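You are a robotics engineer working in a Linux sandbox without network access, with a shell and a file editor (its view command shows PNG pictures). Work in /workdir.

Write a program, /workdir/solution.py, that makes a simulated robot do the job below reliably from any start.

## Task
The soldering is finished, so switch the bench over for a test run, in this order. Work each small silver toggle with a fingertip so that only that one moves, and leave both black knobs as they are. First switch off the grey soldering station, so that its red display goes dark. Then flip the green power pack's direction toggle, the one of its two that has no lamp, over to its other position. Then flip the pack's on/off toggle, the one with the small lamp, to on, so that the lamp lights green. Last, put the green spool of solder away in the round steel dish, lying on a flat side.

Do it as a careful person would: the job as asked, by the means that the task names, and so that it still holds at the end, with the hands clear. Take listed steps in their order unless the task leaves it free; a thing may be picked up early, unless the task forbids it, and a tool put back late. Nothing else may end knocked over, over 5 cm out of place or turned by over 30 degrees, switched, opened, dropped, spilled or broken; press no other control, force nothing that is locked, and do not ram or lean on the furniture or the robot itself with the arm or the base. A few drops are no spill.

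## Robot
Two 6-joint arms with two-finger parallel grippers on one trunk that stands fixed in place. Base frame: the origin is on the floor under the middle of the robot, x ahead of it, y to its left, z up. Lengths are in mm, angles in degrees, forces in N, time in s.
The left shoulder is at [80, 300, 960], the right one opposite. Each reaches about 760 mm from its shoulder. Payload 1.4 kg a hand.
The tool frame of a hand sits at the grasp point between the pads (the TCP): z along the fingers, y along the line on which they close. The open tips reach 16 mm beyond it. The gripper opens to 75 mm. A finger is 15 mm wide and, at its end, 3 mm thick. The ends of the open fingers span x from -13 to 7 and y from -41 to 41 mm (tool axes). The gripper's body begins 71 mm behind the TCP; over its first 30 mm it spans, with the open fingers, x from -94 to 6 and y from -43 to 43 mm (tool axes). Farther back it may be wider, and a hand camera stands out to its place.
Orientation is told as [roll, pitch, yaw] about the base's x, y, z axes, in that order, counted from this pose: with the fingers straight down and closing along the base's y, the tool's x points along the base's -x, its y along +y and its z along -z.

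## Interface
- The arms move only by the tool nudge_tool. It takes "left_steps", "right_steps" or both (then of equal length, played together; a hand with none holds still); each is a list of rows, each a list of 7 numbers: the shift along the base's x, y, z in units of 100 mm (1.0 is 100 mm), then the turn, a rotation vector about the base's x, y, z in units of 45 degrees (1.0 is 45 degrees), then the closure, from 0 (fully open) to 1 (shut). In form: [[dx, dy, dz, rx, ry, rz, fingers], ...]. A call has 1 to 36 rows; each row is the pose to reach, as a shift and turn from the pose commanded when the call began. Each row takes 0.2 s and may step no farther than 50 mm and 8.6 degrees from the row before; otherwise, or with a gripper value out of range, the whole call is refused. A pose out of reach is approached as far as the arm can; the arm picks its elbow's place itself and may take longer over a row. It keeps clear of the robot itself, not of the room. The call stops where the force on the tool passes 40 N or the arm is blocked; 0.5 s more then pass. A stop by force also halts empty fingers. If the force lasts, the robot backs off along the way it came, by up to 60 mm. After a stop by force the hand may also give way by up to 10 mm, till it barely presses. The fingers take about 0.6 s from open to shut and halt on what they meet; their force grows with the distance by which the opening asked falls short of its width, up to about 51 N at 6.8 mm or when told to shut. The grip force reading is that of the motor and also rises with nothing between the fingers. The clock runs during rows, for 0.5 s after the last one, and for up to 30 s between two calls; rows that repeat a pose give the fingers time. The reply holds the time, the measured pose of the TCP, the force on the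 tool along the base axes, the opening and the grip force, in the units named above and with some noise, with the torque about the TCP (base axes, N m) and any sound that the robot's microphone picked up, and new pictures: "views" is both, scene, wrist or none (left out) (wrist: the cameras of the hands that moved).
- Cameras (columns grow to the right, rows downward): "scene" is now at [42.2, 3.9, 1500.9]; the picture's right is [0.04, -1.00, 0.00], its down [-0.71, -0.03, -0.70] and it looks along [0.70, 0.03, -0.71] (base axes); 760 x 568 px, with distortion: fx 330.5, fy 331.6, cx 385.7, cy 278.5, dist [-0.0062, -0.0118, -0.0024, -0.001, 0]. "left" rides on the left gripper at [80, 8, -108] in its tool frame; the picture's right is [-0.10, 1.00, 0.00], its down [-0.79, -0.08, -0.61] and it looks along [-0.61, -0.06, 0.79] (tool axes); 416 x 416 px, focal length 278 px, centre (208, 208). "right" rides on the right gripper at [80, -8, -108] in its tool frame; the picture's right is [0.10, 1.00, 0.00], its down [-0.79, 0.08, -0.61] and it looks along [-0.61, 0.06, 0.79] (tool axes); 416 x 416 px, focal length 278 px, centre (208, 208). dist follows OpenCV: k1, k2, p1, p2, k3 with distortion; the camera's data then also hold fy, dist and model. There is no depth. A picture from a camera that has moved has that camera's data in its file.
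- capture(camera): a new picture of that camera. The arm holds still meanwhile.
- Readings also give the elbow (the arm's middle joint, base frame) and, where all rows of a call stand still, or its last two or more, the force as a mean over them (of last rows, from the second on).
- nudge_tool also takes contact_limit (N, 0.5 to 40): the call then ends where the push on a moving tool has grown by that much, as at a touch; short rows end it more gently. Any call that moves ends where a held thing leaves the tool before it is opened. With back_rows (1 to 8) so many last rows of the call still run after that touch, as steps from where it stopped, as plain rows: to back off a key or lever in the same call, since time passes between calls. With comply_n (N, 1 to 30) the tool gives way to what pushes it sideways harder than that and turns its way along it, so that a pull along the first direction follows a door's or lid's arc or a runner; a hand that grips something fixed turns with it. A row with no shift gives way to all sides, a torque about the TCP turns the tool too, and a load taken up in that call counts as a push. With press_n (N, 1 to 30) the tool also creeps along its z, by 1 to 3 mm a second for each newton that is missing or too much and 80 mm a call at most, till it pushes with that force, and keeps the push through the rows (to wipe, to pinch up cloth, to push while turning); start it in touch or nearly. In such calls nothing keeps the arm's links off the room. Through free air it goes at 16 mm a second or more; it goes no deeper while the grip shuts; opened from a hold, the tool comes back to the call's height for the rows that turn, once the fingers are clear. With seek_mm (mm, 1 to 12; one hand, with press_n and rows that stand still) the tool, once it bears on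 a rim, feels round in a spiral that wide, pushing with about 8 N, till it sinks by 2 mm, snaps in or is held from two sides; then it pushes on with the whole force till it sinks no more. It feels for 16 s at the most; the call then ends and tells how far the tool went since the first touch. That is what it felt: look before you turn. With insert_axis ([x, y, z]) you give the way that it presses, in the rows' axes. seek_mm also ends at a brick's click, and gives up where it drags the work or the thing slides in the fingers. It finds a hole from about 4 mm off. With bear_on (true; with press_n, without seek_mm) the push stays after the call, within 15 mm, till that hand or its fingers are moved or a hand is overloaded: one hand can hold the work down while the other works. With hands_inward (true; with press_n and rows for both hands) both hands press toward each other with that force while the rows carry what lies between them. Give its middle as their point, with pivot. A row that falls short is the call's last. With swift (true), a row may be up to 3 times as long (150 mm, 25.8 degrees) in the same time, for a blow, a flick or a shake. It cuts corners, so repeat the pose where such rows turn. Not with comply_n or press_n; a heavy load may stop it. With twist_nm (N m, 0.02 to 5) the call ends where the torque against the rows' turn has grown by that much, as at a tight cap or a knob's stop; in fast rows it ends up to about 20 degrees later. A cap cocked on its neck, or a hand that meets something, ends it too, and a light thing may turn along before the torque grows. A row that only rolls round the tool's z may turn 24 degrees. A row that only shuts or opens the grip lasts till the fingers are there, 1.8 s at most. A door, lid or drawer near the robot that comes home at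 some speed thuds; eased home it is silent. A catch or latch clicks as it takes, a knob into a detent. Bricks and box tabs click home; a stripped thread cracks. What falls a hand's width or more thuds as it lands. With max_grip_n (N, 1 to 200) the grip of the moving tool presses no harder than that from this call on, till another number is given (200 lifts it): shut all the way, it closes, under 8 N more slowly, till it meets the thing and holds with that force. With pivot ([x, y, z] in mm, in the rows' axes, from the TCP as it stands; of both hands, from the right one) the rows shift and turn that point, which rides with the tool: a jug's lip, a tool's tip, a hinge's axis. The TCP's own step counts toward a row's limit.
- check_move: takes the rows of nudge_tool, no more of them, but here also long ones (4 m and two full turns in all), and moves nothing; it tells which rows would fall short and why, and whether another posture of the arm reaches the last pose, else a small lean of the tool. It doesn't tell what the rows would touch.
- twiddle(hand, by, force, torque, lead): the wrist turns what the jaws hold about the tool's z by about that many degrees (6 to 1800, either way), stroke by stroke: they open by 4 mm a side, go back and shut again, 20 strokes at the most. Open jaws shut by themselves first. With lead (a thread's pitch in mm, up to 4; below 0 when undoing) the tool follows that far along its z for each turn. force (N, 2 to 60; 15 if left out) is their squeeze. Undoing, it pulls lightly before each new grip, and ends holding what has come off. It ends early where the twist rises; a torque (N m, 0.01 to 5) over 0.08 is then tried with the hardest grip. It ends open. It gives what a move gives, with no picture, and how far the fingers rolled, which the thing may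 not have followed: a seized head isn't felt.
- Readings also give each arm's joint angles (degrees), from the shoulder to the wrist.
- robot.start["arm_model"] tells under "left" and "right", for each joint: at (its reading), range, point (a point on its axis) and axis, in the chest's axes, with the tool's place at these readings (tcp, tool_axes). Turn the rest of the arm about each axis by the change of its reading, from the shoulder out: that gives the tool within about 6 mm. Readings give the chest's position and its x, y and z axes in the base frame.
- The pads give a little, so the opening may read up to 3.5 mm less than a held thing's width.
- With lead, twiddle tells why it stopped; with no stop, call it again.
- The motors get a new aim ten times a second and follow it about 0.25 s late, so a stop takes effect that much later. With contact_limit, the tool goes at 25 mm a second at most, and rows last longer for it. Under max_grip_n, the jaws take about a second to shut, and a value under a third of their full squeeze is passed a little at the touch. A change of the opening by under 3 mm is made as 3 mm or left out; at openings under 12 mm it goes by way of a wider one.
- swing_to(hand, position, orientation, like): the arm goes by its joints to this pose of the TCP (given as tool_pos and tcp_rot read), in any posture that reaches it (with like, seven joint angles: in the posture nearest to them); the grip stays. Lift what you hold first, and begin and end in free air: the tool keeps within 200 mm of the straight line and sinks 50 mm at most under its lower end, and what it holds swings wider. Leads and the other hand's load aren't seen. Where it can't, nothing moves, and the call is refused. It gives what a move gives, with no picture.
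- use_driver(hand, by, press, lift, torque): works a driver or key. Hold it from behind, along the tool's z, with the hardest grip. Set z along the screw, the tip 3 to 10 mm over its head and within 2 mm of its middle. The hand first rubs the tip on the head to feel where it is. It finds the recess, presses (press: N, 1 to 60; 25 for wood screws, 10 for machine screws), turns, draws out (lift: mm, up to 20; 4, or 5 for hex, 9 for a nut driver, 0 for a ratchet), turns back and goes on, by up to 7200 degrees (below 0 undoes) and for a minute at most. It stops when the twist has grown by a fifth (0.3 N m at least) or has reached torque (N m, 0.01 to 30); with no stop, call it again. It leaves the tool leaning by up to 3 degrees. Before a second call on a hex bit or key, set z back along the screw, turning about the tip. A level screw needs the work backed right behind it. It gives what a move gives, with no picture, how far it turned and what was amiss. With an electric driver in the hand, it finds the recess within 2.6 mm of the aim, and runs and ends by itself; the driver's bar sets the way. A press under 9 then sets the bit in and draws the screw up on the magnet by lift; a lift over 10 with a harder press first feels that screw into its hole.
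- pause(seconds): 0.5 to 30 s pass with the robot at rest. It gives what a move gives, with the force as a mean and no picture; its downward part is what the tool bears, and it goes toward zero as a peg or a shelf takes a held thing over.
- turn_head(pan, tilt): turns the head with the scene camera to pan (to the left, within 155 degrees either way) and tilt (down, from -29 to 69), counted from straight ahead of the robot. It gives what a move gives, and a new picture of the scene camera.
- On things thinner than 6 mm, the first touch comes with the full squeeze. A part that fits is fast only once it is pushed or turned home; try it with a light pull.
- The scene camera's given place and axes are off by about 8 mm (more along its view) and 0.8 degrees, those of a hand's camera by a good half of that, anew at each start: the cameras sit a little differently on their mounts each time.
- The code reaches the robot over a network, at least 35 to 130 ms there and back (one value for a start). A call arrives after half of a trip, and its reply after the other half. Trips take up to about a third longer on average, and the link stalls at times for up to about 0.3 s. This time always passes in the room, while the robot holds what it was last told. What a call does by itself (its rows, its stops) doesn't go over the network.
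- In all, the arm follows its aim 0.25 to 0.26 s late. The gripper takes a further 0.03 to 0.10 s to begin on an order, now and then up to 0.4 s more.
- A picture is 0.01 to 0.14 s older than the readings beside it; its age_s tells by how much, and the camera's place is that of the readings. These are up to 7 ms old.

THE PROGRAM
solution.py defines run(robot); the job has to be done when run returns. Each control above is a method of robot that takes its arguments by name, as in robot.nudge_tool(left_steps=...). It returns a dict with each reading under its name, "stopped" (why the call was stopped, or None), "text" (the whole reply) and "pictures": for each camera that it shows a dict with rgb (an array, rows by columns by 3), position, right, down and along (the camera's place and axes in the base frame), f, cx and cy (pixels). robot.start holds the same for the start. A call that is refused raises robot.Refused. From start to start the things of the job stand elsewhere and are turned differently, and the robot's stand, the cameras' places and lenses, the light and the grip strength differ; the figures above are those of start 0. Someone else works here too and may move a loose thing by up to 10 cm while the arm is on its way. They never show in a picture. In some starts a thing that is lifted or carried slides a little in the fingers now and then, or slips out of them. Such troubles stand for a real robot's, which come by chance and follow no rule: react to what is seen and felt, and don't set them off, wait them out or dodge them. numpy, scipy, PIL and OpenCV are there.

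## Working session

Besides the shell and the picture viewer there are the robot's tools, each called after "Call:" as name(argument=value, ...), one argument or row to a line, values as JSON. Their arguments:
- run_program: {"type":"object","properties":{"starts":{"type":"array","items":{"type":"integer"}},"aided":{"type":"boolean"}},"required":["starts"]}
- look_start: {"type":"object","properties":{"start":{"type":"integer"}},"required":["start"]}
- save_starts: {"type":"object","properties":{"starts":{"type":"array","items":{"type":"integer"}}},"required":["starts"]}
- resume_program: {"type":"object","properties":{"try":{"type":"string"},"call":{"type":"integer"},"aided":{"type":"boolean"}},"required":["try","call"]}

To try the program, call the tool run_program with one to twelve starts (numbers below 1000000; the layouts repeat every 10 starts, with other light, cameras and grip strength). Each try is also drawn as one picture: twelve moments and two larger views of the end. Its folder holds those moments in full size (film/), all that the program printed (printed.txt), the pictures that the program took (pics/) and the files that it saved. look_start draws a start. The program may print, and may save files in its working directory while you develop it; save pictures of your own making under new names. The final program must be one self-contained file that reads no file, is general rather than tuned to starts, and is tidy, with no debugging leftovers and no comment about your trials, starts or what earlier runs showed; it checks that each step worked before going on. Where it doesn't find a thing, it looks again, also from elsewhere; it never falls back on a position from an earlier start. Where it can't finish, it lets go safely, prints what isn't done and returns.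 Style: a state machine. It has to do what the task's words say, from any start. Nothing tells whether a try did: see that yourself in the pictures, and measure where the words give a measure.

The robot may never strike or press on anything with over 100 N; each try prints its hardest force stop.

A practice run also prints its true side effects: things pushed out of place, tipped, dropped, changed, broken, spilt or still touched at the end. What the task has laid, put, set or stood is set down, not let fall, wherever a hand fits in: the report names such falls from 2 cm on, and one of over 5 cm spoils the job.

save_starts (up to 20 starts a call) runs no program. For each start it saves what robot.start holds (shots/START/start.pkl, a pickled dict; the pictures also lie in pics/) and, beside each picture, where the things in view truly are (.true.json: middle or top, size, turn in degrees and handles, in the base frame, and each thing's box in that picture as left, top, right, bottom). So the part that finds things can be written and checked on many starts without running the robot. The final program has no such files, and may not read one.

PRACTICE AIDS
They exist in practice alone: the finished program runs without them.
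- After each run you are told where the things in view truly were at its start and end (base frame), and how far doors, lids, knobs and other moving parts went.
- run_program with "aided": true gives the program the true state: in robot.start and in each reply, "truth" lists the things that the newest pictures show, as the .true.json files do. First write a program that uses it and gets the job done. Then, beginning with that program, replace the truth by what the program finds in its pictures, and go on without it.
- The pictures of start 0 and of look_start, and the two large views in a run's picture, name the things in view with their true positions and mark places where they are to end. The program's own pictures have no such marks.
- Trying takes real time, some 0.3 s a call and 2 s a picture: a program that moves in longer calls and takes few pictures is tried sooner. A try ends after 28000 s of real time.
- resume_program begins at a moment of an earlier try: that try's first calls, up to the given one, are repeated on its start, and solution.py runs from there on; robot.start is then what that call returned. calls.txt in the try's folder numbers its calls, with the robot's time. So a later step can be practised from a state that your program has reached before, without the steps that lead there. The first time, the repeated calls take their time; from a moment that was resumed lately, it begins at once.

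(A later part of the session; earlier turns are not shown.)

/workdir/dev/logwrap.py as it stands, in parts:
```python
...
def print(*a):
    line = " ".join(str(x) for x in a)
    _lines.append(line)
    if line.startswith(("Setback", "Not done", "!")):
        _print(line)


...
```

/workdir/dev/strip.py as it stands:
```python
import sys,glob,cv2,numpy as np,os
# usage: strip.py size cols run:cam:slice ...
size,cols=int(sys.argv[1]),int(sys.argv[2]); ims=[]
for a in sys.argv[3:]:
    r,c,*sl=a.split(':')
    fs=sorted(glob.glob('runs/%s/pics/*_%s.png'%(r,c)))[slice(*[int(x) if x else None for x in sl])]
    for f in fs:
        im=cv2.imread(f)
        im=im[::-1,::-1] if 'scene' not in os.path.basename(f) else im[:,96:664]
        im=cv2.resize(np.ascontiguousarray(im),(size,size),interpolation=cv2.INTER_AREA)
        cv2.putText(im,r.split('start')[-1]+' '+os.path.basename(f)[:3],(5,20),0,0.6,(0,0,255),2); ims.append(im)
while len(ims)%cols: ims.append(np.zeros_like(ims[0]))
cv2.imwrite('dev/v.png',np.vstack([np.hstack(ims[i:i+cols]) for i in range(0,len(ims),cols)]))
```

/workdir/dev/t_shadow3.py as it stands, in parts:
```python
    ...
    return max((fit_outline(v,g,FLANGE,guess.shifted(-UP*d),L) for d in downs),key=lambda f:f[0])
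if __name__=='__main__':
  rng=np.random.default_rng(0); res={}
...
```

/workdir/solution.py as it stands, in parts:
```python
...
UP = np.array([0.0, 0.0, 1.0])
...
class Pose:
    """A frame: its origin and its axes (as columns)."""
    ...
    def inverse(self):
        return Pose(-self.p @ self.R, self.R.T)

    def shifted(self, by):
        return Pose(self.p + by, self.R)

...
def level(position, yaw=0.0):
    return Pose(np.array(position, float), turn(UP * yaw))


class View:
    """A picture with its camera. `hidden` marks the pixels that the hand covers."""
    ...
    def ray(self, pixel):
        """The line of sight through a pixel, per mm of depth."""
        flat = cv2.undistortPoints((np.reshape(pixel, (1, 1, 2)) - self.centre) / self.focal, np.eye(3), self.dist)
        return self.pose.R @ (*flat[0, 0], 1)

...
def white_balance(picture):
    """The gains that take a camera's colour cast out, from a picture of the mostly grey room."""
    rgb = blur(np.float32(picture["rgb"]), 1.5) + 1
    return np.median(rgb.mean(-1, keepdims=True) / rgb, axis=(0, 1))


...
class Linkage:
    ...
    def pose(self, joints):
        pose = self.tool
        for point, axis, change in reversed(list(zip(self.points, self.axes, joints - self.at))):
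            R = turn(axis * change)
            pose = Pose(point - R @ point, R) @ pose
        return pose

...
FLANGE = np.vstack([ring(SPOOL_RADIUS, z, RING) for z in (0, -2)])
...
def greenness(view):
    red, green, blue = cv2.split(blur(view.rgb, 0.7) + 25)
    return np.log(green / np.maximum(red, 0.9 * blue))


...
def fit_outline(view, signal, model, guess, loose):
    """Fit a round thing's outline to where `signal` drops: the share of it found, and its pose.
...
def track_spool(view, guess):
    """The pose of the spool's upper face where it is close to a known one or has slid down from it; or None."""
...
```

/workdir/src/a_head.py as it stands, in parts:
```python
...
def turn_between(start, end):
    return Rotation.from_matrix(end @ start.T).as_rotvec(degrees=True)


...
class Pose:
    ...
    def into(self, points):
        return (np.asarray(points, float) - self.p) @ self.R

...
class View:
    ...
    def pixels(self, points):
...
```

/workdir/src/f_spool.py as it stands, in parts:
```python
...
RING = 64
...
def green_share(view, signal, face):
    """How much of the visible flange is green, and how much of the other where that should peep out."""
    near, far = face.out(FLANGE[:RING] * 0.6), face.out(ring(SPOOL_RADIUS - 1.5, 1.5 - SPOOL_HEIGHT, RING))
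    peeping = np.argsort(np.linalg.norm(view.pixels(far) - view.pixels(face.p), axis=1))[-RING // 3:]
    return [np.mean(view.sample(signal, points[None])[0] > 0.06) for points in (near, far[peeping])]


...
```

```bash
cd /workdir && cat dev/t_track3.py; echo ------; cat dev/t_glare.py; echo -----; cat dev/logwrap.py; cat build.sh
```

```text
import sys; sys.path.insert(0,'dev')
from t_track import *
D=dataset(sys.argv[1:]); t0=time.process_time(); bad=0; ds=[]
for run,k,v,P,guess,old,tool in D:
    pose=find_panel(v,P,guess,2.0); tg=(*P.toggles['power'],15)
    if pose is None: print(run,k,'FAIL','(old too)' if old is None else ''); bad+=1; continue
    n=track_panel(v,P,pose,2.0)[0]
    if old is None: print(run,k,'now found',pose.p,n); continue
    d=pose.out(tg)-old.out(tg); ds.append(np.linalg.norm(d))
    if ds[-1]>1.0: print(run,k,P.name[:5],d,n,track_panel(v,P,old,2.0)[0])
print(sys.argv[1:],len(D),'failed',bad,'median diff %.2f'%np.median(ds),'cpu %.2f s'%((time.process_time()-t0)/len(D)))
------
import sys; sys.path.insert(0,'dev')
from views import *
import solution as S
log=pickle.load(open('runs/039_start52621/log.pkl','rb'))
class R: start=log[0][2]
arm=Arm(R,'left'); last=None; k=-1; ims=[]
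for n,kw,r in log[1:]:
    if n=='note':
        a=r['note']
        if a[0]=='mount' and a[1]=='left': arm.mount=Pose(a[2],a[3])
        if a[0]=='pose' and a[1]==PACK.name: last=Pose(a[2],a[3])
        continue
    if n!='capture' and 'left_tool_pos' in r: arm.read(r)
    k+=len(r.get('pictures',{}))
    if 'left' in r.get('pictures',{}) and k in (12,15,18,21,23):
        v=View(r['pictures']['left'],arm.balance,arm.tool@arm.mount); v.hidden=hand_outline(v,arm.tool,arm.width)
        frames=[Pose(v.pose.p+(last.p-v.pose.p)*f,turn(UP*y)@last.R) for f in np.geomspace(0.8,1.25,11) for y in np.linspace(-3,3,5)]
        fits=search_panel(v,PACK,frames,60,2)[:4]
        print('pic',k,[(round(s,2),p.p) for s,p in fits])
        g=fits[0][1]; x=np.zeros(6)
        for slack in (12,6,3):
            m,N=match_marks(v,PACK,g.nudged(x),slack)
            pts,pix=map(np.array,zip(*m))
            mi=lambda x: v.pixels(g.nudged(x).out(pts))-pix
            for sc in (slack/3,0.6): x=least_squares(lambda x: np.r_[softened(mi(x).ravel()/sc),x[:3]/30,x[3:]/2],x).x
            print('  ',slack,len(m),N,[(tuple(np.int32(p[:2]).tolist()),round(float(e),1)) for p,e in zip(pts,np.linalg.norm(mi(x),axis=1))])
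        im=cv2.resize(np.uint8(np.clip(v.rgb,0,255))[:,:,::-1],None,fx=2,fy=2,interpolation=cv2.INTER_CUBIC)
        for mk in PACK.marks: cv2.circle(im,np.int32(v.pixels(g.nudged(x).out((mk[0],mk[1],0)))*2+.5),3,(0,0,255),-1)
        ims.append(np.ascontiguousarray(im[::-1,::-1][400:,200:]))
cv2.imwrite('dev/v.png',np.vstack([np.hstack(ims[:2]),np.hstack(ims[2:4])]))
-----


import pickle as _pickle
np.set_printoptions(precision=1, suppress=True, linewidth=200)
LOG = []
_print, _lines, _run = print, [], run


class _Logged:
    def __init__(self, robot):
        self._robot, self.start, self.Refused = robot, robot.start, robot.Refused
        LOG.append(("start", {}, robot.start))

    def __getattr__(self, name):
        def call(**kw):
            reply = getattr(self._robot, name)(**kw)
            LOG.append((name, kw, reply))
            if reply.get("stopped"):
                print("! stopped", reply["stopped"][:90])
            return reply
        return call


def now():
    return [x[2] for x in LOG if 'time_s' in x[2]][-1]['time_s']


def note(*a):
    LOG.append(("note", {}, {"note": a}))


def print(*a):
    line = " ".join(str(x) for x in a)
    _lines.append(line)
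    if line.startswith(("Setback", "Not done", "!")):
        _print(line)


def _npic():
    return sum(len(r.get("pictures", {})) for n, _, r in LOG[1:]) - 1


def _show(p):
    return None if p is None else (p.p, turn_between(np.eye(3), p.R))


def _after(owner, name, tell):
    get, put = (owner.get, owner.__setitem__) if isinstance(owner, dict) else (lambda n: getattr(owner, n), lambda n, v: setattr(owner, n, v))
    inner = get(name)

    def outer(*a, **k):
        result = inner(*a, **k)
        try:
            tell(result, *a, **k)
        except Exception as e:
            print("  (log error)", name, repr(e))
        return result
    outer.__name__ = name
    put(name, outer)


def _state(name):
    inner = getattr(Job, name)

    def outer(self):
        global JOB
        JOB = self
        print("STATE", name, now())
        return inner(self)
    outer.__name__ = name
    setattr(Job, name, outer)


for _n in ("survey_panels inspect_panel hover_over_toggle lower_finger flip_toggle survey_spool approach_spool hover_over_spool "
           "draw_spool tip_spool_over grip_spool carry_spool set_down inspect_dish recover give_up withdraw").split():
    if hasattr(Job, _n):
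        _state(_n)
_G = globals()
_after(_G, "spot_panel", lambda r, v, p, *a: print("  scene", p.name, _show(r)))
_after(_G, "find_panel", lambda r, v, p, g, t: (r and note("pose", p.name, r.p, r.R), print("  pic", _npic(), "pose", _show(r), r and track_panel(v, p, r, 2)[0] if _G.get("DEEP") else "")))
_after(_G, "calibrate", lambda r, arm: (note("mount", arm.side, arm.mount.p, arm.mount.R), print("  mount", arm.mount.p)))
_after(_G, "plan_stroke", lambda r, lk, *a: print("  plan", r.width, r.posture, np.array(lk.spare(r.tool)), "progress", r.progress(JOB.left.tool)))
_after(Stroke, "will_catch", lambda r, s, t: print("  low", s.progress(t), r))
_after(_G, "lean_of", lambda r, *a: print("  lean", r))
_after(_G, "green_spots", lambda r, *a: print("  spots", r))
_after(_G, "find_spool", lambda r, *a: print("  pic", _npic(), "spool", _show(r)))
_after(_G, "find_tail", lambda r, *a: print("  tail", r))
_after(_G, "track_spool", lambda r, *a: print("  pic", _npic(), "track", r and JOB.right.tool.into(r.p) - GRIP, JOB.right.width))
_after(_G, "find_dish", lambda r, *a, **k: print("  pic", _npic(), "dish", _show(r)))
_after(_G, "choose_pose", lambda r, lk, *a: print("  choose", r and (r.p, np.array([np.degrees(np.arcsin(-r.R[2, 2])), *lk.spare(r), np.degrees(np.arctan2(r.R[1, 2], r.R[0, 2]))])), "at", JOB.right.tool.p))
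_after(Arm, "push", lambda r, arm, **k: print("  push", k, arm.tool.out(TIP) if arm.side == "right" else JOB.stroke.progress(arm.tool), r[arm.side + "_wrist_force"], "click" * ("click" in r["text"])))
_after(Arm, "grip", lambda r, arm, w, **k: print("  grip", w, arm.width))


def run(robot):
    try:
        _run(_Logged(robot))
    finally:
        open("debug.txt", "w").write("\n".join(_lines) + "\n")
        _pickle.dump(LOG, open("log.pkl", "wb"))
cd /workdir; cat src/[a-g]_*.py dev/logwrap.py > solution.py
if [ "$1" = spool ]; then cat >> solution.py <<'F'
def _skip(self):
    for s in self.switches: s.done = True
    return self.survey_spool
Job.inspect_panel = _skip
F
fi
python3 -c "import solution"
```

```bash
cd /workdir && cat > dev/t_held.py <<'EOF'
"""Replay debug logs, collecting every (view, guess) handed to track_spool."""
import sys, glob, pickle, importlib.util, os, numpy as np, io, contextlib
from multiprocessing import Pool
def one(run):
    log = [x for x in pickle.load(open(run + '/log.pkl', 'rb')) if x[0] != 'note']
    spec = importlib.util.spec_from_file_location('m', run + '/solution.py'); m = importlib.util.module_from_spec(spec); sys.modules['m'] = m
    spec.loader.exec_module(m)
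    if not hasattr(m, 'track_spool'): return []
    out, inner = [], m.track_spool
    class End(BaseException): pass
    class R:
        start = log[0][2]; i = 0
        class Refused(Exception): pass
        def __getattr__(s, name):
            def call(**kw):
                R.i += 1
                if R.i >= len(log) or log[R.i][0] != name: raise End
                return log[R.i][2]
            return call
    def hook(view, guess):
        r = inner(view, guess)
        pic = sum(len(x[2].get('pictures', {})) for x in log[1:R.i + 1]) - 1
        out.append(dict(run=run, pic=pic, rgb=np.float16(view.rgb), cam=(view.pose.p, view.pose.R), f=view.focal, c=view.centre,
                        guess=(guess.p, guess.R), old=r and (r.p, r.R)))
        return r
    m.track_spool = hook
    try:
        with contextlib.redirect_stdout(io.StringIO()): m._run(R())
    except End: pass
    except Exception as e: print(run, repr(e))
    return out
if __name__ == '__main__':
    runs = sorted(r for pat in sys.argv[1:] for r in glob.glob('runs/' + pat) if os.path.exists(r + '/log.pkl'))
    with Pool(2) as p: data = sum(p.map(one, runs, 1), [])
    pickle.dump(data, open('dev/held.pkl', 'wb')); print(len(runs), len(data))
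EOF
time OMP_NUM_THREADS=1 python3 dev/t_held.py '031*' '035*' '03[789]*' '04*'
```

```text
runs/031_start40 IndexError('list index out of range')
runs/031_start43 IndexError('list index out of range')
runs/031_start44 IndexError('list index out of range')
runs/031_start46 IndexError('list index out of range')
runs/031_start48 IndexError('list index out of range')
runs/031_start52 IndexError('list index out of range')
runs/037_start218287 IndexError('list index out of range')
runs/039_start218287 IndexError('list index out of range')
runs/039_start52621 IndexError('list index out of range')
runs/040_start0 IndexError('list index out of range')
runs/040_start3 IndexError('list index out of range')
runs/040_start8 IndexError('list index out of range')
runs/041_start0 IndexError('list index out of range')
runs/041_start11 IndexError('list index out of range')
runs/042_start0 IndexError('list index out of range')
runs/042_start2 IndexError('list index out of range')
runs/042_start5 IndexError('list index out of range')
runs/042_start9 IndexError('list index out of range')
runs/043_start5 IndexError('list index out of range')
runs/043_start7 IndexError('list index out of range')
runs/044_start2 IndexError('list index out of range')
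runs/044_start6 IndexError('list index out of range')
runs/031_start41 IndexError('list index out of range')
runs/031_start42 IndexError('list index out of range')
runs/031_start45 IndexError('list index out of range')
runs/031_start47 IndexError('list index out of range')
runs/031_start49 IndexError('list index out of range')
runs/031_start56 IndexError('list index out of range')
runs/038_start218287 IndexError('list index out of range')
runs/039_start3302 IndexError('list index out of range')
runs/039_start988 IndexError('list index out of range')
runs/040_start1 IndexError('list index out of range')
runs/040_start5 IndexError('list index out of range')
runs/040_start9 IndexError('list index out of range')
runs/041_start1 IndexError('list index out of range')
runs/041_start21 IndexError('list index out of range')
runs/042_start10 IndexError('list index out of range')
runs/042_start8 IndexError('list index out of range')
runs/043_start0 IndexError('list index out of range')
runs/043_start6 IndexError('list index out of range')
runs/043_start8 IndexError('list index out of range')
runs/044_start4 IndexError('list index out of range')
runs/044_start8 IndexError('list index out of range')
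43 0
real	0m1.998s
user	0m2.524s
sys	0m1.079s
```

```bash
cd /workdir && sed -i 's/m._run(R())/m._run(m._Logged(R()))/' dev/t_held.py && time OMP_NUM_THREADS=1 python3 dev/t_held.py '031*' '035*' '03[789]*' '04*'
```

```text
43 219
real	5m31.532s
user	10m45.107s
sys	0m1.327s
```

```bash
cd /workdir && cat > dev/t_held2.py <<'EOF'
import sys, pickle, json, numpy as np, cv2
sys.path.insert(0, '.')
from solution import *
from PIL import Image
np.set_printoptions(precision=1, suppress=True, linewidth=200)
def mk(d):
    v = View.__new__(View); v.rgb = np.float32(d['rgb']); v.pose = Pose(*d['cam']); v.focal = d['f']; v.centre = d['c']; v.dist = np.zeros(5)
    v.hidden = np.zeros(v.rgb.shape[:2], bool); return v
def pic(run, k, bal):
    j = json.load(open(f'runs/{run}/pics/{k:03d}_right.json')); j['rgb'] = np.array(Image.open(f'runs/{run}/pics/{k:03d}_right.png').convert('RGB'))
    return View(j, bal), j
def fits(v, g):
    s = 2 * greenness(v)
    return [fit_outline(v, s, FLANGE, g.shifted(-UP * slid), np.array([30, 30, 30, 20, 20, 20])) for slid in (0, 6, 12, 18)]
def extra():
    run = '045_start722302'; bal = white_balance(pic(run, 0, 1.0)[1]); out = []
    for ks in ((152, 156, 161, 164, 167), (201, 205, 210, 214), (248, 252, 255, 258, 261)):
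        v, _ = pic(run, ks[0], bal)
        g = max((fit_outline(v, 2 * greenness(v), FLANGE, level(v.pose.p + v.ray((u, w)) * 135), np.array([60, 60, 60, 5, 5, 5])) for u in (200, 210, 220) for w in (200, 210, 220)), key=lambda f: f[0])[1]
        held = v.pose.inverse() @ g
        for k in ks:
            v, _ = pic(run, k, bal); g = v.pose @ held
            out.append(dict(run=run, pic=k, rgb=v.rgb, cam=(v.pose.p, v.pose.R), f=v.focal, c=v.centre, guess=(g.p, g.R), old=None))
    return out
if __name__ == '__main__':
    D = pickle.load(open('dev/held.pkl', 'rb')) + extra(); best = []
    for d in D:
        v, g = mk(d), Pose(*d['guess']); F = fits(v, g); b = max(F, key=lambda f: f[0]); best.append(b[0])
        if b[0] < 0.85 or abs((b[1].p - g.p)[2]) > 6 or d['run'].startswith('045'):
            print(d['run'], d['pic'], ' | '.join('%.2f %s' % (s, p.p - g.p) for s, p in F))
    print(np.percentile(best, (0, 2, 5, 10, 50)) * 100)
EOF
python3 dev/t_held2.py
```

```text
runs/031_start48 25 0.72 [-3.4 -3.5  4.1] | 0.73 [-3.4 -3.6  4.3] | 0.62 [  3.3   2.  -22.7] | 0.64 [  2.9   1.5 -23. ]
runs/031_start48 26 0.81 [-0.1 -0.5  0.4] | 0.80 [-0.1 -0.6  0.4] | 0.67 [  2.8   0.7 -22.5] | 0.69 [  2.7   0.6 -22.8]
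runs/031_start52 33 0.83 [-3.6 -0.7  0.6] | 0.84 [-3.  -0.5  0.6] | 0.64 [ -5.    0.5 -17. ] | 0.62 [ -4.4   0.8 -17.2]
runs/038_start218287 7 0.84 [ 5.5 -4.2 -1.7] | 0.75 [ 4.3 -2.3 -1.2] | 0.00 [  0.   0. -12.] | 0.39 [  2.    0.1 -20.1]
runs/039_start988 30 0.84 [-0.4 -0.4  0.4] | 0.84 [-0.2 -0.2  0.3] | 0.67 [  2.5   1.  -22.2] | 0.70 [  2.3   0.9 -22.5]
runs/039_start988 31 0.80 [ 0.6  0.4 -0.2] | 0.80 [ 0.3  0.2 -0.1] | 0.67 [  2.5   0.9 -23.2] | 0.64 [  2.6   1.  -23.2]
runs/041_start0 16 0.00 [0. 0. 0.] | 0.00 [ 0.  0. -6.] | 0.00 [  0.   0. -12.] | 0.00 [  0.   0. -18.]
runs/042_start10 31 0.83 [-1.6  2.8 -0.1] | 0.80 [-1.3  2.6 -0.2] | 0.81 [-0.7  2.2 -0.6] | 0.47 [  1.6   0.8 -28.5]
runs/044_start2 23 0.83 [-2.8  1.8  1.2] | 0.83 [-2.8  1.8  1.2] | 0.69 [  6.3  -2.2 -23.7] | 0.69 [  6.8  -2.4 -23.9]
045_start722302 152 0.98 [ 0.2 -0.1 -0. ] | 0.69 [ -3.3 -26.5 -10. ] | 0.62 [ -1.5   0.8 -17.3] | 0.55 [ -4.7   3.7 -15.5]
045_start722302 156 0.73 [ 0.8  0.7 -6.9] | 0.56 [ 7.2  9.3 -7. ] | 0.58 [ -0.3   0.2 -17.5] | 0.55 [-10.    0.9 -14.2]
045_start722302 161 0.59 [-1.8  4.7 -5.9] | 0.78 [-5.6  1.1 -6. ] | 0.55 [-11.7  -2.6 -14.6] | 0.53 [  4.9  -0.2 -18. ]
045_start722302 164 0.67 [-6.   0.9 -7.1] | 0.67 [-8.4 -1.1 -7.7] | 0.53 [ -2.2  -1.2 -16.6] | 0.53 [ -2.   -1.2 -16.6]
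045_start722302 167 0.52 [17.7  7.2 -4.6] | 0.70 [ 0.4 -0.4 -6.9] | 0.47 [ -3.8  -1.6 -16.4] | 0.52 [-14.3  -9.6 -16.1]
045_start722302 201 0.94 [-0.2  0.1  0. ] | 0.73 [-0.4 -4.9 -6.4] | 0.52 [ -2.1   0.6 -16.7] | 0.58 [ -1.2   0.4 -17.1]
045_start722302 205 0.66 [  3.  -12.1  -7.8] | 0.69 [  7.2 -11.5  -8.7] | 0.53 [-11.5   0.7 -13.6] | 0.55 [ -4.4   0.2 -15.8]
045_start722302 210 0.62 [16.6  8.9 -6.6] | 0.75 [-2.2 -5.4 -6.5] | 0.61 [  1.5   0.8 -16.8] | 0.64 [  1.2   0.8 -16.8]
045_start722302 214 0.59 [ 1.2 -3.8 -6. ] | 0.66 [-5.7 -0.7 -6.4] | 0.52 [ -7.9  -3.7 -16. ] | 0.48 [ -6.9  -4.  -16.2]
045_start722302 248 0.91 [-0.4  0.2  0.1] | 0.94 [ 1.  -0.4 -0.3] | 0.55 [ -1.5   0.8 -17.1] | 0.56 [ -0.8  -0.3 -17.4]
045_start722302 252 0.81 [-0.1 -0.1 -0. ] | 0.72 [ 0.3  4.4 -6.2] | 0.55 [-10.8   5.4 -13.3] | 0.62 [  0.7  -0.  -17.5]
045_start722302 255 0.89 [-0.2 -0.3 -0. ] | 0.70 [-0.4 -3.1 -6.5] | 0.56 [ -5.3   2.5 -15.5] | 0.58 [  1.8   0.2 -17.9]
045_start722302 258 0.86 [ 0.4 -0.7  0. ] | 0.88 [ 0.6 -0.7 -0. ] | 0.62 [ -2.7  -1.6 -16.5] | 0.64 [ -1.5  -1.  -16.8]
045_start722302 261 0.81 [-2.6 -1.3  0.5] | 0.83 [-2.4 -1.3  0.5] | 0.58 [ -9.3  -0.6 -14.4] | 0.59 [ -6.7   0.7 -15.5]
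[ 0.  72.3 82.2 87.5 98.4]
```

```bash
cd /workdir && cat > dev/t_held3.py <<'EOF'
import sys; sys.path.insert(0,'dev')
from t_held2 import *
D=[d for d in extra() if d['pic'] in (152,156,164,167,214,255)]
rows=[[],[]]
for d in D:
    v,g=mk(d),Pose(*d['guess']); b=max(fits(v,g),key=lambda f:f[0])[1]
    x0,y0=np.int32(v.pixels(g.p))-(75,85); Z=2
    for r,im in zip(rows,(np.clip(v.rgb,0,255)[...,::-1],np.dstack([np.clip(128+greenness(v)*600,0,255)]*3))):
        im=cv2.resize(np.uint8(im[y0:y0+120,x0:x0+150]),None,fx=Z,fy=Z,interpolation=cv2.INTER_CUBIC)
        if r is rows[1]:
            for p,c in ((g,(0,255,0)),(b,(0,0,255))):
                for q in v.pixels(p.out(FLANGE[:RING:2])): cv2.circle(im,np.int32((q-(x0,y0)+.5)*Z),1,c,-1)
        r.append(im[::-1,::-1])
    print(d['pic'], turn_between(np.eye(3),g.R), turn_between(np.eye(3),b.R), v.pose.into(g.p))
cv2.imwrite('dev/v.png',np.vstack([np.hstack(r) for r in rows]))
EOF
python3 dev/t_held3.py
```

```text
152 [1.3 1.4 0.1] [1.4 1.3 1.6] [  1.7   1.7 132.1]
156 [ 0.7 -3.   0.2] [ 6.2 11.   0.7] [  1.7   1.7 132.2]
164 [ -0.8 -20.8  38.5] [-0.4 -5.3 38.9] [  1.7   1.7 132.2]
167 [ -0.5 -19.8  37.4] [-0.1 -4.3 37.9] [  1.7   1.7 132.2]
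214 [ -0.6 -18.9  35. ] [-0.2 -4.9 35.6] [  1.4   5.6 133.3]
255 [ 1.6 -4.3  9.8] [ 1.2 -4.6 10.9] [  1.6   5.4 132. ]
```

View /workdir/dev/v.png

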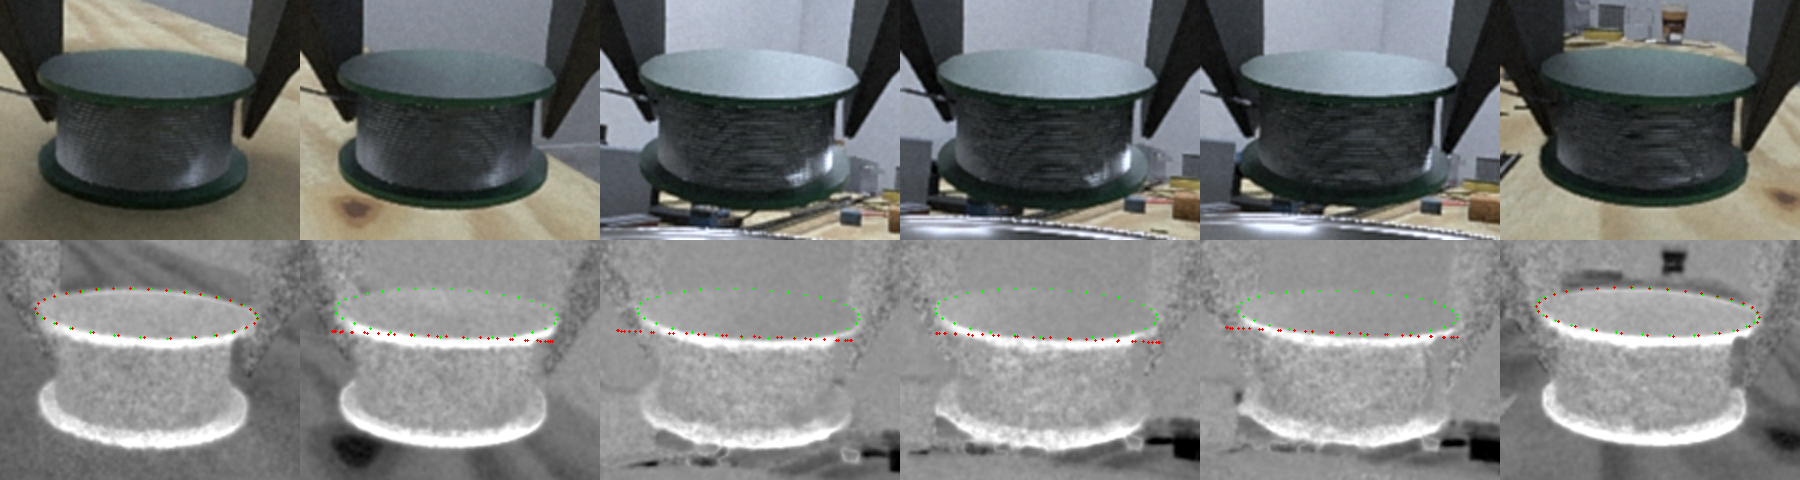

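```bash
cd /workdir && cat > dev/t_held4.py <<'EOF'
import sys; sys.path.insert(0,'dev')
from t_held2 import *
D=pickle.load(open('dev/held.pkl','rb'))
for d in D:
    v,g=mk(d),Pose(*d['guess']); s,b=max(fits(v,g),key=lambda f:f[0])
    t=np.degrees(np.arccos(np.clip(b.R[:,2]@g.R[:,2],-1,1)))
    graze=np.degrees(np.arcsin(g.R[:,2]@(v.pose.p-g.p)/np.linalg.norm(v.pose.p-g.p)))
    if t>4 or np.linalg.norm(b.p-g.p)>7 or d['old'] is None: print(d['run'],d['pic'],'%.2f'%s,b.p-g.p,'tilt %.1f graze %.0f'%(t,graze),d['old'] is None)
EOF
python3 dev/t_held4.py; grep -H "track" runs/041*/debug.txt | head -40
```

```text
runs/031_start42 31 0.95 [-3.9  8.   1.5] tilt 0.7 graze 19 False
runs/031_start44 26 1.00 [-3.6  6.1  1.7] tilt 0.7 graze 18 False
runs/031_start48 25 0.73 [-3.4 -3.6  4.3] tilt 7.1 graze 25 False
runs/031_start52 32 0.92 [-5.3  8.3  1.3] tilt 0.8 graze 14 False
runs/038_start218287 7 0.84 [ 5.5 -4.2 -1.7] tilt 1.6 graze 12 True
runs/039_start3302 31 1.00 [-1.3  7.4  1.1] tilt 1.1 graze 18 False
runs/040_start1 10 0.94 [-1.  -0.5  2. ] tilt 4.2 graze 22 False
runs/041_start0 16 0.00 [0. 0. 0.] tilt 0.0 graze 13 True
runs/042_start0 15 0.98 [-8.6  4.3  1.5] tilt 1.5 graze 13 False
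runs/043_start5 7 1.00 [ 0.4 -6.8 -2.7] tilt 0.5 graze 26 False
runs/043_start5 8 0.97 [ 1.7 10.5  2.4] tilt 1.1 graze 26 False
runs/044_start2 13 0.98 [-3.3  7.4  1.4] tilt 0.5 graze 16 False
runs/041_start0/debug.txt:  pic 7 track [-1.2 -4.6 -0.9] 75.0
runs/041_start0/debug.txt:  pic 8 track [ 0.2  0.6 -3. ] 49.3
runs/041_start0/debug.txt:  pic 9 track [ 2.1 -0.  -5.2] 49.3
runs/041_start0/debug.txt:  pic 16 track None 74.5
runs/041_start0/debug.txt:  pic 29 track [5.  2.9 1.9] 75.0
runs/041_start0/debug.txt:  pic 30 track [ 5.3  0.3 -3.5] 49.6
runs/041_start0/debug.txt:  pic 31 track [ 5.2 -0.  -3.1] 49.6
runs/041_start0/debug.txt:  pic 32 track [ 4.3  0.5 -1.6] 49.6
runs/041_start0/debug.txt:  pic 37 track [ 3.6 -0.2 -0.5] 75.0
runs/041_start0/debug.txt:  pic 38 track [0.6 0.2 1.4] 50.1
runs/041_start0/debug.txt:  pic 39 track [ 2.8  0.1 -1.8] 50.1
runs/041_start0/debug.txt:  pic 40 track [ 1.9 -0.1 -0.8] 50.1
runs/041_start0/debug.txt:  pic 41 track [1.4 0.7 0.1] 50.1
runs/041_start0/debug.txt:  pic 46 track [ 6.4 -1.6 -1.4] 66.1
runs/041_start0/debug.txt:  pic 47 track [4.5 0.  1.9] 50.4
runs/041_start0/debug.txt:  pic 48 track [3.9 0.2 3.3] 50.4
runs/041_start1/debug.txt:  pic 7 track [-2.1  2.1  5.1] 74.9
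runs/041_start1/debug.txt:  pic 8 track [-4.1  0.4  0.7] 49.8
runs/041_start1/debug.txt:  pic 9 track [-3.4  0.4 -0.2] 49.8
runs/041_start1/debug.txt:  pic 10 track [-1.1 -0.6 -3. ] 49.8
runs/041_start1/debug.txt:  pic 11 track [-0.5 -0.8 -3.7] 49.8
runs/041_start1/debug.txt:  pic 16 track [0.8 4.3 1.2] 74.9
runs/041_start1/debug.txt:  pic 17 track [1.7 0.2 0.4] 49.8
runs/041_start1/debug.txt:  pic 18 track None 50.2
runs/041_start1/debug.txt:  pic 19 track None 50.2
runs/041_start1/debug.txt:  pic 24 track [-0.1  3.3  3.3] 74.9
runs/041_start1/debug.txt:  pic 25 track [-0.9  0.4  0.2] 49.8
runs/041_start1/debug.txt:  pic 26 track [ 0.2  0.4 -1.3] 49.8
runs/041_start1/debug.txt:  pic 27 track [ 0.7  0.2 -1.8] 49.8
runs/041_start1/debug.txt:  pic 28 track [ 1.   0.1 -2.3] 49.8
runs/041_start1/debug.txt:  pic 33 track None 65.7
runs/041_start1/debug.txt:  pic 38 track [-1.4  4.4 -0.8] 65.7
runs/041_start1/debug.txt:  pic 39 track [ 1.7 -0.7 -2.5] 50.2
runs/041_start1/debug.txt:  pic 40 track [-0.3 -0.   0.6] 50.2
runs/041_start11/debug.txt:  pic 7 track [-0.9  1.8  3.2] 75.0
runs/041_start11/debug.txt:  pic 8 track [ 1.4 -0.   0.2] 49.8
runs/041_start11/debug.txt:  pic 9 track [ 2.4  0.  -1.3] 49.8
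runs/041_start11/debug.txt:  pic 10 track [ 2.1  0.1 -1. ] 49.8
runs/041_start11/debug.txt:  pic 11 track [ 2.3 -0.  -1.2] 49.8
runs/041_start11/debug.txt:  pic 16 track [ 0.6  3.5 -1.6] 65.7
```

```bash
cd /workdir && python3 - <<'EOF'
import pickle, collections
D=pickle.load(open('dev/held.pkl','rb'))
c=collections.defaultdict(list)
for d in D: c[d['run']].append(d['pic'])
for k,v in c.items():
    if '/04' in k: print(k,v)
EOF
ls runs/041_start1/pics | grep png | tr '\n' ' '; python3 dev/strip.py 416 4 041_start1:right:14:18
```

```text
runs/040_start0 [7, 8, 9, 10, 11]
runs/040_start1 [8, 9, 10, 11, 12]
runs/040_start3 [11, 12, 13, 14]
runs/040_start5 [8, 9, 10, 11, 12, 13, 18, 19, 20]
runs/040_start8 [7, 8, 9, 10, 11, 12]
runs/040_start9 [6, 7, 8, 9, 10, 11]
runs/041_start0 [7, 8, 9, 16, 29, 30, 31, 32]
runs/041_start1 [7, 8, 9, 10, 11]
runs/041_start11 [7, 8, 9, 10, 11]
runs/041_start21 [8, 9, 10, 11, 12]
runs/042_start0 [8, 9, 14, 15, 16, 17, 18, 19]
runs/042_start10 [6, 7, 11, 12, 16, 17, 24, 25, 30, 31, 32, 33, 34]
runs/042_start2 [18, 19]
runs/042_start5 [6, 7]
runs/042_start8 [7, 8]
runs/042_start9 [6, 7, 11, 12, 13, 14, 15, 16]
runs/043_start0 [7, 8, 16, 17, 18, 19, 20]
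runs/043_start5 [7, 8, 16, 17, 18, 19, 20]
runs/043_start6 [10, 11]
runs/043_start7 [7, 8, 14, 15, 16, 17]
runs/043_start8 [7, 8]
runs/044_start2 [12, 13, 21, 22, 23]
runs/044_start4 [7, 8, 14, 15, 16, 17]
runs/044_start6 [10, 11, 18, 19, 20, 21]
runs/044_start8 [7, 8, 15, 16, 17, 18]
000_left.png 000_right.png 000_scene.png 001_scene.png 010_scene.png 014_right.png 017_right.png 021_right.png 025_right.png 028_right.png 033_right.png 038_right.png 045_right.png 048_right.png 052_right.png 071_scene.png 075_right.png 078_right.png 082_right.png 087_right.png 090_right.png 096_right.png 100_right.png 118_scene.png 121_right.png 125_right.png 128_right.png 133_right.png 137_right.png 143_right.png 146_right.png 150_right.png 164_scene.png 167_right.png 170_right.png 174_right.png 178_right.png 185_scene.png 188_right.png 191_right.png 195_right.png 199_right.png 202_right.png 208_right.png 218_right.png 
```

View /workdir/dev/v.png

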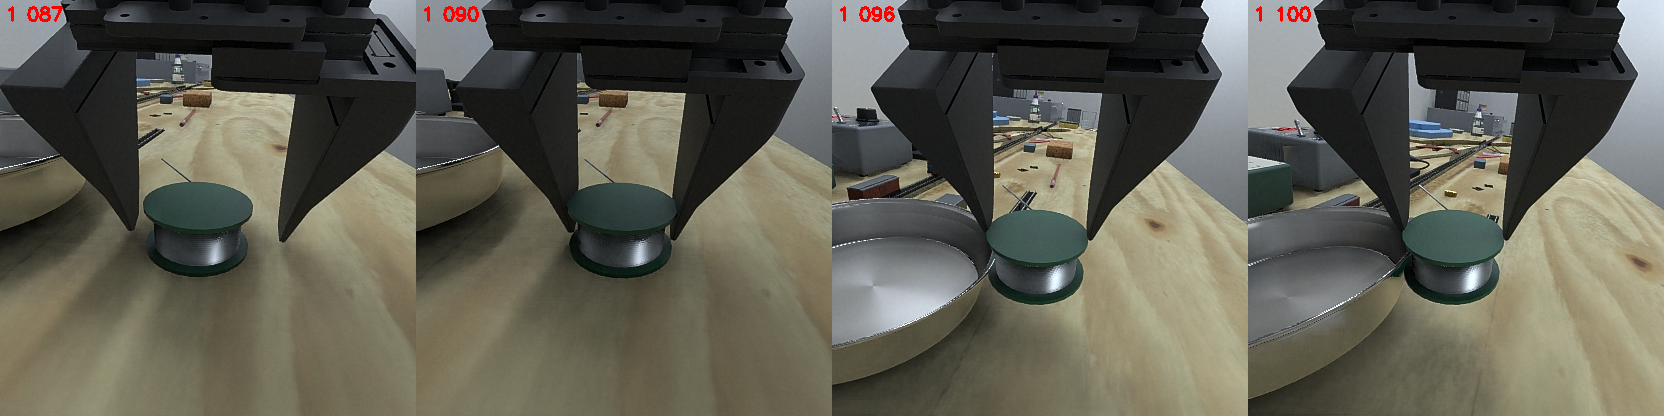

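```bash
cd /workdir && cat > dev/t_held5.py <<'EOF'
import sys; sys.path.insert(0,'dev')
from t_held2 import *
from multiprocessing import Pool
def slide():
    run='041_start1'; bal=white_balance(pic(run,0,1.0)[1]); v,_=pic(run,90,bal)
    g=max((fit_outline(v,2*greenness(v),FLANGE,level(v.pose.p+v.ray((u,w))*135),np.array([60,60,60,5,5,5])) for u in (200,210,220) for w in (200,210,220)),key=lambda f:f[0])[1]
    held=v.pose.inverse()@g; out=[]
    for k in (90,96,100):
        v,_=pic(run,k,bal); g=v.pose@held
        out.append(dict(run='slide',pic=k,rgb=v.rgb,cam=(v.pose.p,v.pose.R),f=v.focal,c=v.centre,guess=(g.p,g.R),old=None))
    return out
TILT=float(sys.argv[1]); LOOSE_=float(sys.argv[2])
def new(v,g):
    s=greenness(v)
    F=[fit_outline(v,2*s,FLANGE,g.shifted(-UP*slid),np.array([LOOSE_]*3+[TILT]*3)) for slid in (0,6,12,18)]
    return [(sc,green_share(v,s,p)[1],p) for sc,p in F]
def one(d):
    v,g=mk(d),Pose(*d['guess'])
    if d.get('up'): g=g.shifted(UP*d['up'])
    F=new(v,g); sc,bk,b=max(F,key=lambda f:f[0]+f[1]/2)
    special=not d['run'].startswith('runs')
    ref=Pose(*d['guess']) if special else max(fits(v,g),key=lambda f:f[0])[1]
    t=np.degrees(np.arccos(np.clip(b.R[:,2]@ref.R[:,2],-1,1)))
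    false=max([s+k/2 for s,k,p in F if np.linalg.norm(p.p-b.p)>8]+[0])
    line='%s %s %s: %.2f+%.2f  d=%s tilt %.1f  false %.2f'%(d['run'],d['pic'],d.get('up',''),sc,bk,b.p-ref.p,t,false)
    return sc+bk/2,false,line if special or sc+bk/2<1.1 or np.linalg.norm(b.p-ref.p)>3 or false>0.85 else None
D=pickle.load(open('dev/held.pkl','rb'))+extra()+slide()
D+=[dict(d,up=u) for d in extra() if d['pic'] in (156,164,167,214) for u in (3,9,16)]
with Pool(2) as p: R=p.map(one,D)
for r in R:
    if r[2]: print(r[2])
print(np.percentile([r[0] for r in R],(0,1,2,5,50))*100,np.percentile([r[1] for r in R],(50,90,99,100))*100)
EOF
time OMP_NUM_THREADS=1 python3 dev/t_held5.py 2 30
```

```text
runs/031_start48 25 : 0.69+0.91  d=[ 1.4  2.5 -3.3] tilt 6.7  false 0.64
runs/041_start0 16 : 0.00+0.00  d=[0. 0. 0.] tilt 0.0  false 0.00
runs/041_start11 9 : 0.94+0.00  d=[ 0.1  0.1 -0.1] tilt 0.1  false 0.64
runs/041_start11 10 : 0.92+0.14  d=[-0.3 -0.2  0.2] tilt 0.3  false 0.64
runs/041_start11 11 : 0.91+0.27  d=[ 0.2  0.  -0.1] tilt 0.2  false 0.64
runs/041_start21 12 : 0.92+0.32  d=[ 0.4  0.2 -0.2] tilt 0.2  false 0.59
runs/042_start10 31 : 0.81+0.50  d=[ 0.6 -0.3 -0.3] tilt 0.3  false 0.34
runs/044_start2 23 : 0.81+0.09  d=[0. 0. 0.] tilt 0.1  false 0.69
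runs/044_start6 11 : 0.97+0.18  d=[ 1.1 -0.8 -0.6] tilt 0.6  false 0.69
runs/044_start6 19 : 0.91+0.32  d=[ 0.3 -0.1 -0.2] tilt 0.1  false 0.69
runs/044_start6 20 : 0.94+0.23  d=[-0.1  0.1  0.1] tilt 0.1  false 0.70
045_start722302 152 : 0.98+0.50  d=[-0.  0.  0.] tilt 0.1  false 0.66
045_start722302 156 : 0.62+0.32  d=[-0.1  0.1  0.1] tilt 0.4  false 0.62
045_start722302 161 : 0.66+0.00  d=[  8.9   0.3 -22. ] tilt 0.5  false 0.64
045_start722302 164 : 0.48+0.55  d=[-1.9 -0.9  0.3] tilt 1.4  false 0.52
045_start722302 167 : 0.47+0.41  d=[-1.9 -0.6 -0.2] tilt 0.6  false 0.42
045_start722302 201 : 0.92+0.73  d=[ 0.4 -0.2 -0.1] tilt 0.1  false 0.66
045_start722302 205 : 0.55+0.23  d=[-1.8  0.1  0.4] tilt 0.4  false 0.62
045_start722302 210 : 0.70+0.00  d=[  8.5  -0.2 -22.1] tilt 0.5  false 0.67
045_start722302 214 : 0.44+0.91  d=[ 1.4 -0.5  0.1] tilt 0.9  false 0.39
045_start722302 248 : 0.92+0.50  d=[ 0.2 -0.  -0.1] tilt 0.1  false 0.66
045_start722302 252 : 0.80+0.23  d=[-0.5 -0.2  0. ] tilt 0.3  false 0.64
045_start722302 255 : 0.89+0.32  d=[-0.1 -0.3 -0. ] tilt 0.4  false 0.72
045_start722302 258 : 0.88+1.00  d=[ 0.5 -0.7  0. ] tilt 0.5  false 0.62
045_start722302 261 : 0.84+0.32  d=[-2.7 -1.4  0.5] tilt 0.3  false 0.66
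slide 90 : 1.00+1.00  d=[-0.1  0.   0.1] tilt 0.1  false 0.67
slide 96 : 1.00+1.00  d=[  3.3  -0.9 -17.1] tilt 0.8  false 0.09
slide 100 : 0.95+0.86  d=[  3.1  -0.8 -16.2] tilt 0.4  false 0.00
045_start722302 156 3: 0.61+0.27  d=[-0.3  0.1  0.2] tilt 0.5  false 0.62
045_start722302 156 9: 0.61+0.27  d=[-0.3  0.1  0.2] tilt 0.5  false 0.00
045_start722302 156 16: 0.61+0.27  d=[-0.3  0.1  0.1] tilt 0.4  false 0.09
045_start722302 164 3: 0.47+0.64  d=[-1.1 -0.7  0.3] tilt 1.2  false 0.38
045_start722302 164 9: 0.47+0.64  d=[-1.1 -0.7  0.3] tilt 1.2  false 0.28
045_start722302 164 16: 0.47+0.55  d=[-1.6 -1.   0.2] tilt 1.1  false 0.05
045_start722302 167 3: 0.47+0.45  d=[-2.  -0.7 -0. ] tilt 0.9  false 0.44
045_start722302 167 9: 0.47+0.45  d=[-2.  -0.7 -0. ] tilt 0.9  false 0.22
045_start722302 167 16: 0.47+0.45  d=[-2.  -0.7 -0. ] tilt 0.9  false 0.07
045_start722302 214 3: 0.44+0.95  d=[ 1.7 -0.4  0.2] tilt 1.0  false 0.41
045_start722302 214 9: 0.44+0.95  d=[ 1.7 -0.4  0.2] tilt 1.0  false 0.23
045_start722302 214 16: 0.44+1.00  d=[ 2.  -0.2  0.1] tilt 0.6  false 0.07
[  0.   66.7  69.6  76.7 145.3] [67.2 73.4 79.7 81.2]
real	0m30.671s
user	0m55.307s
sys	0m0.510s
```

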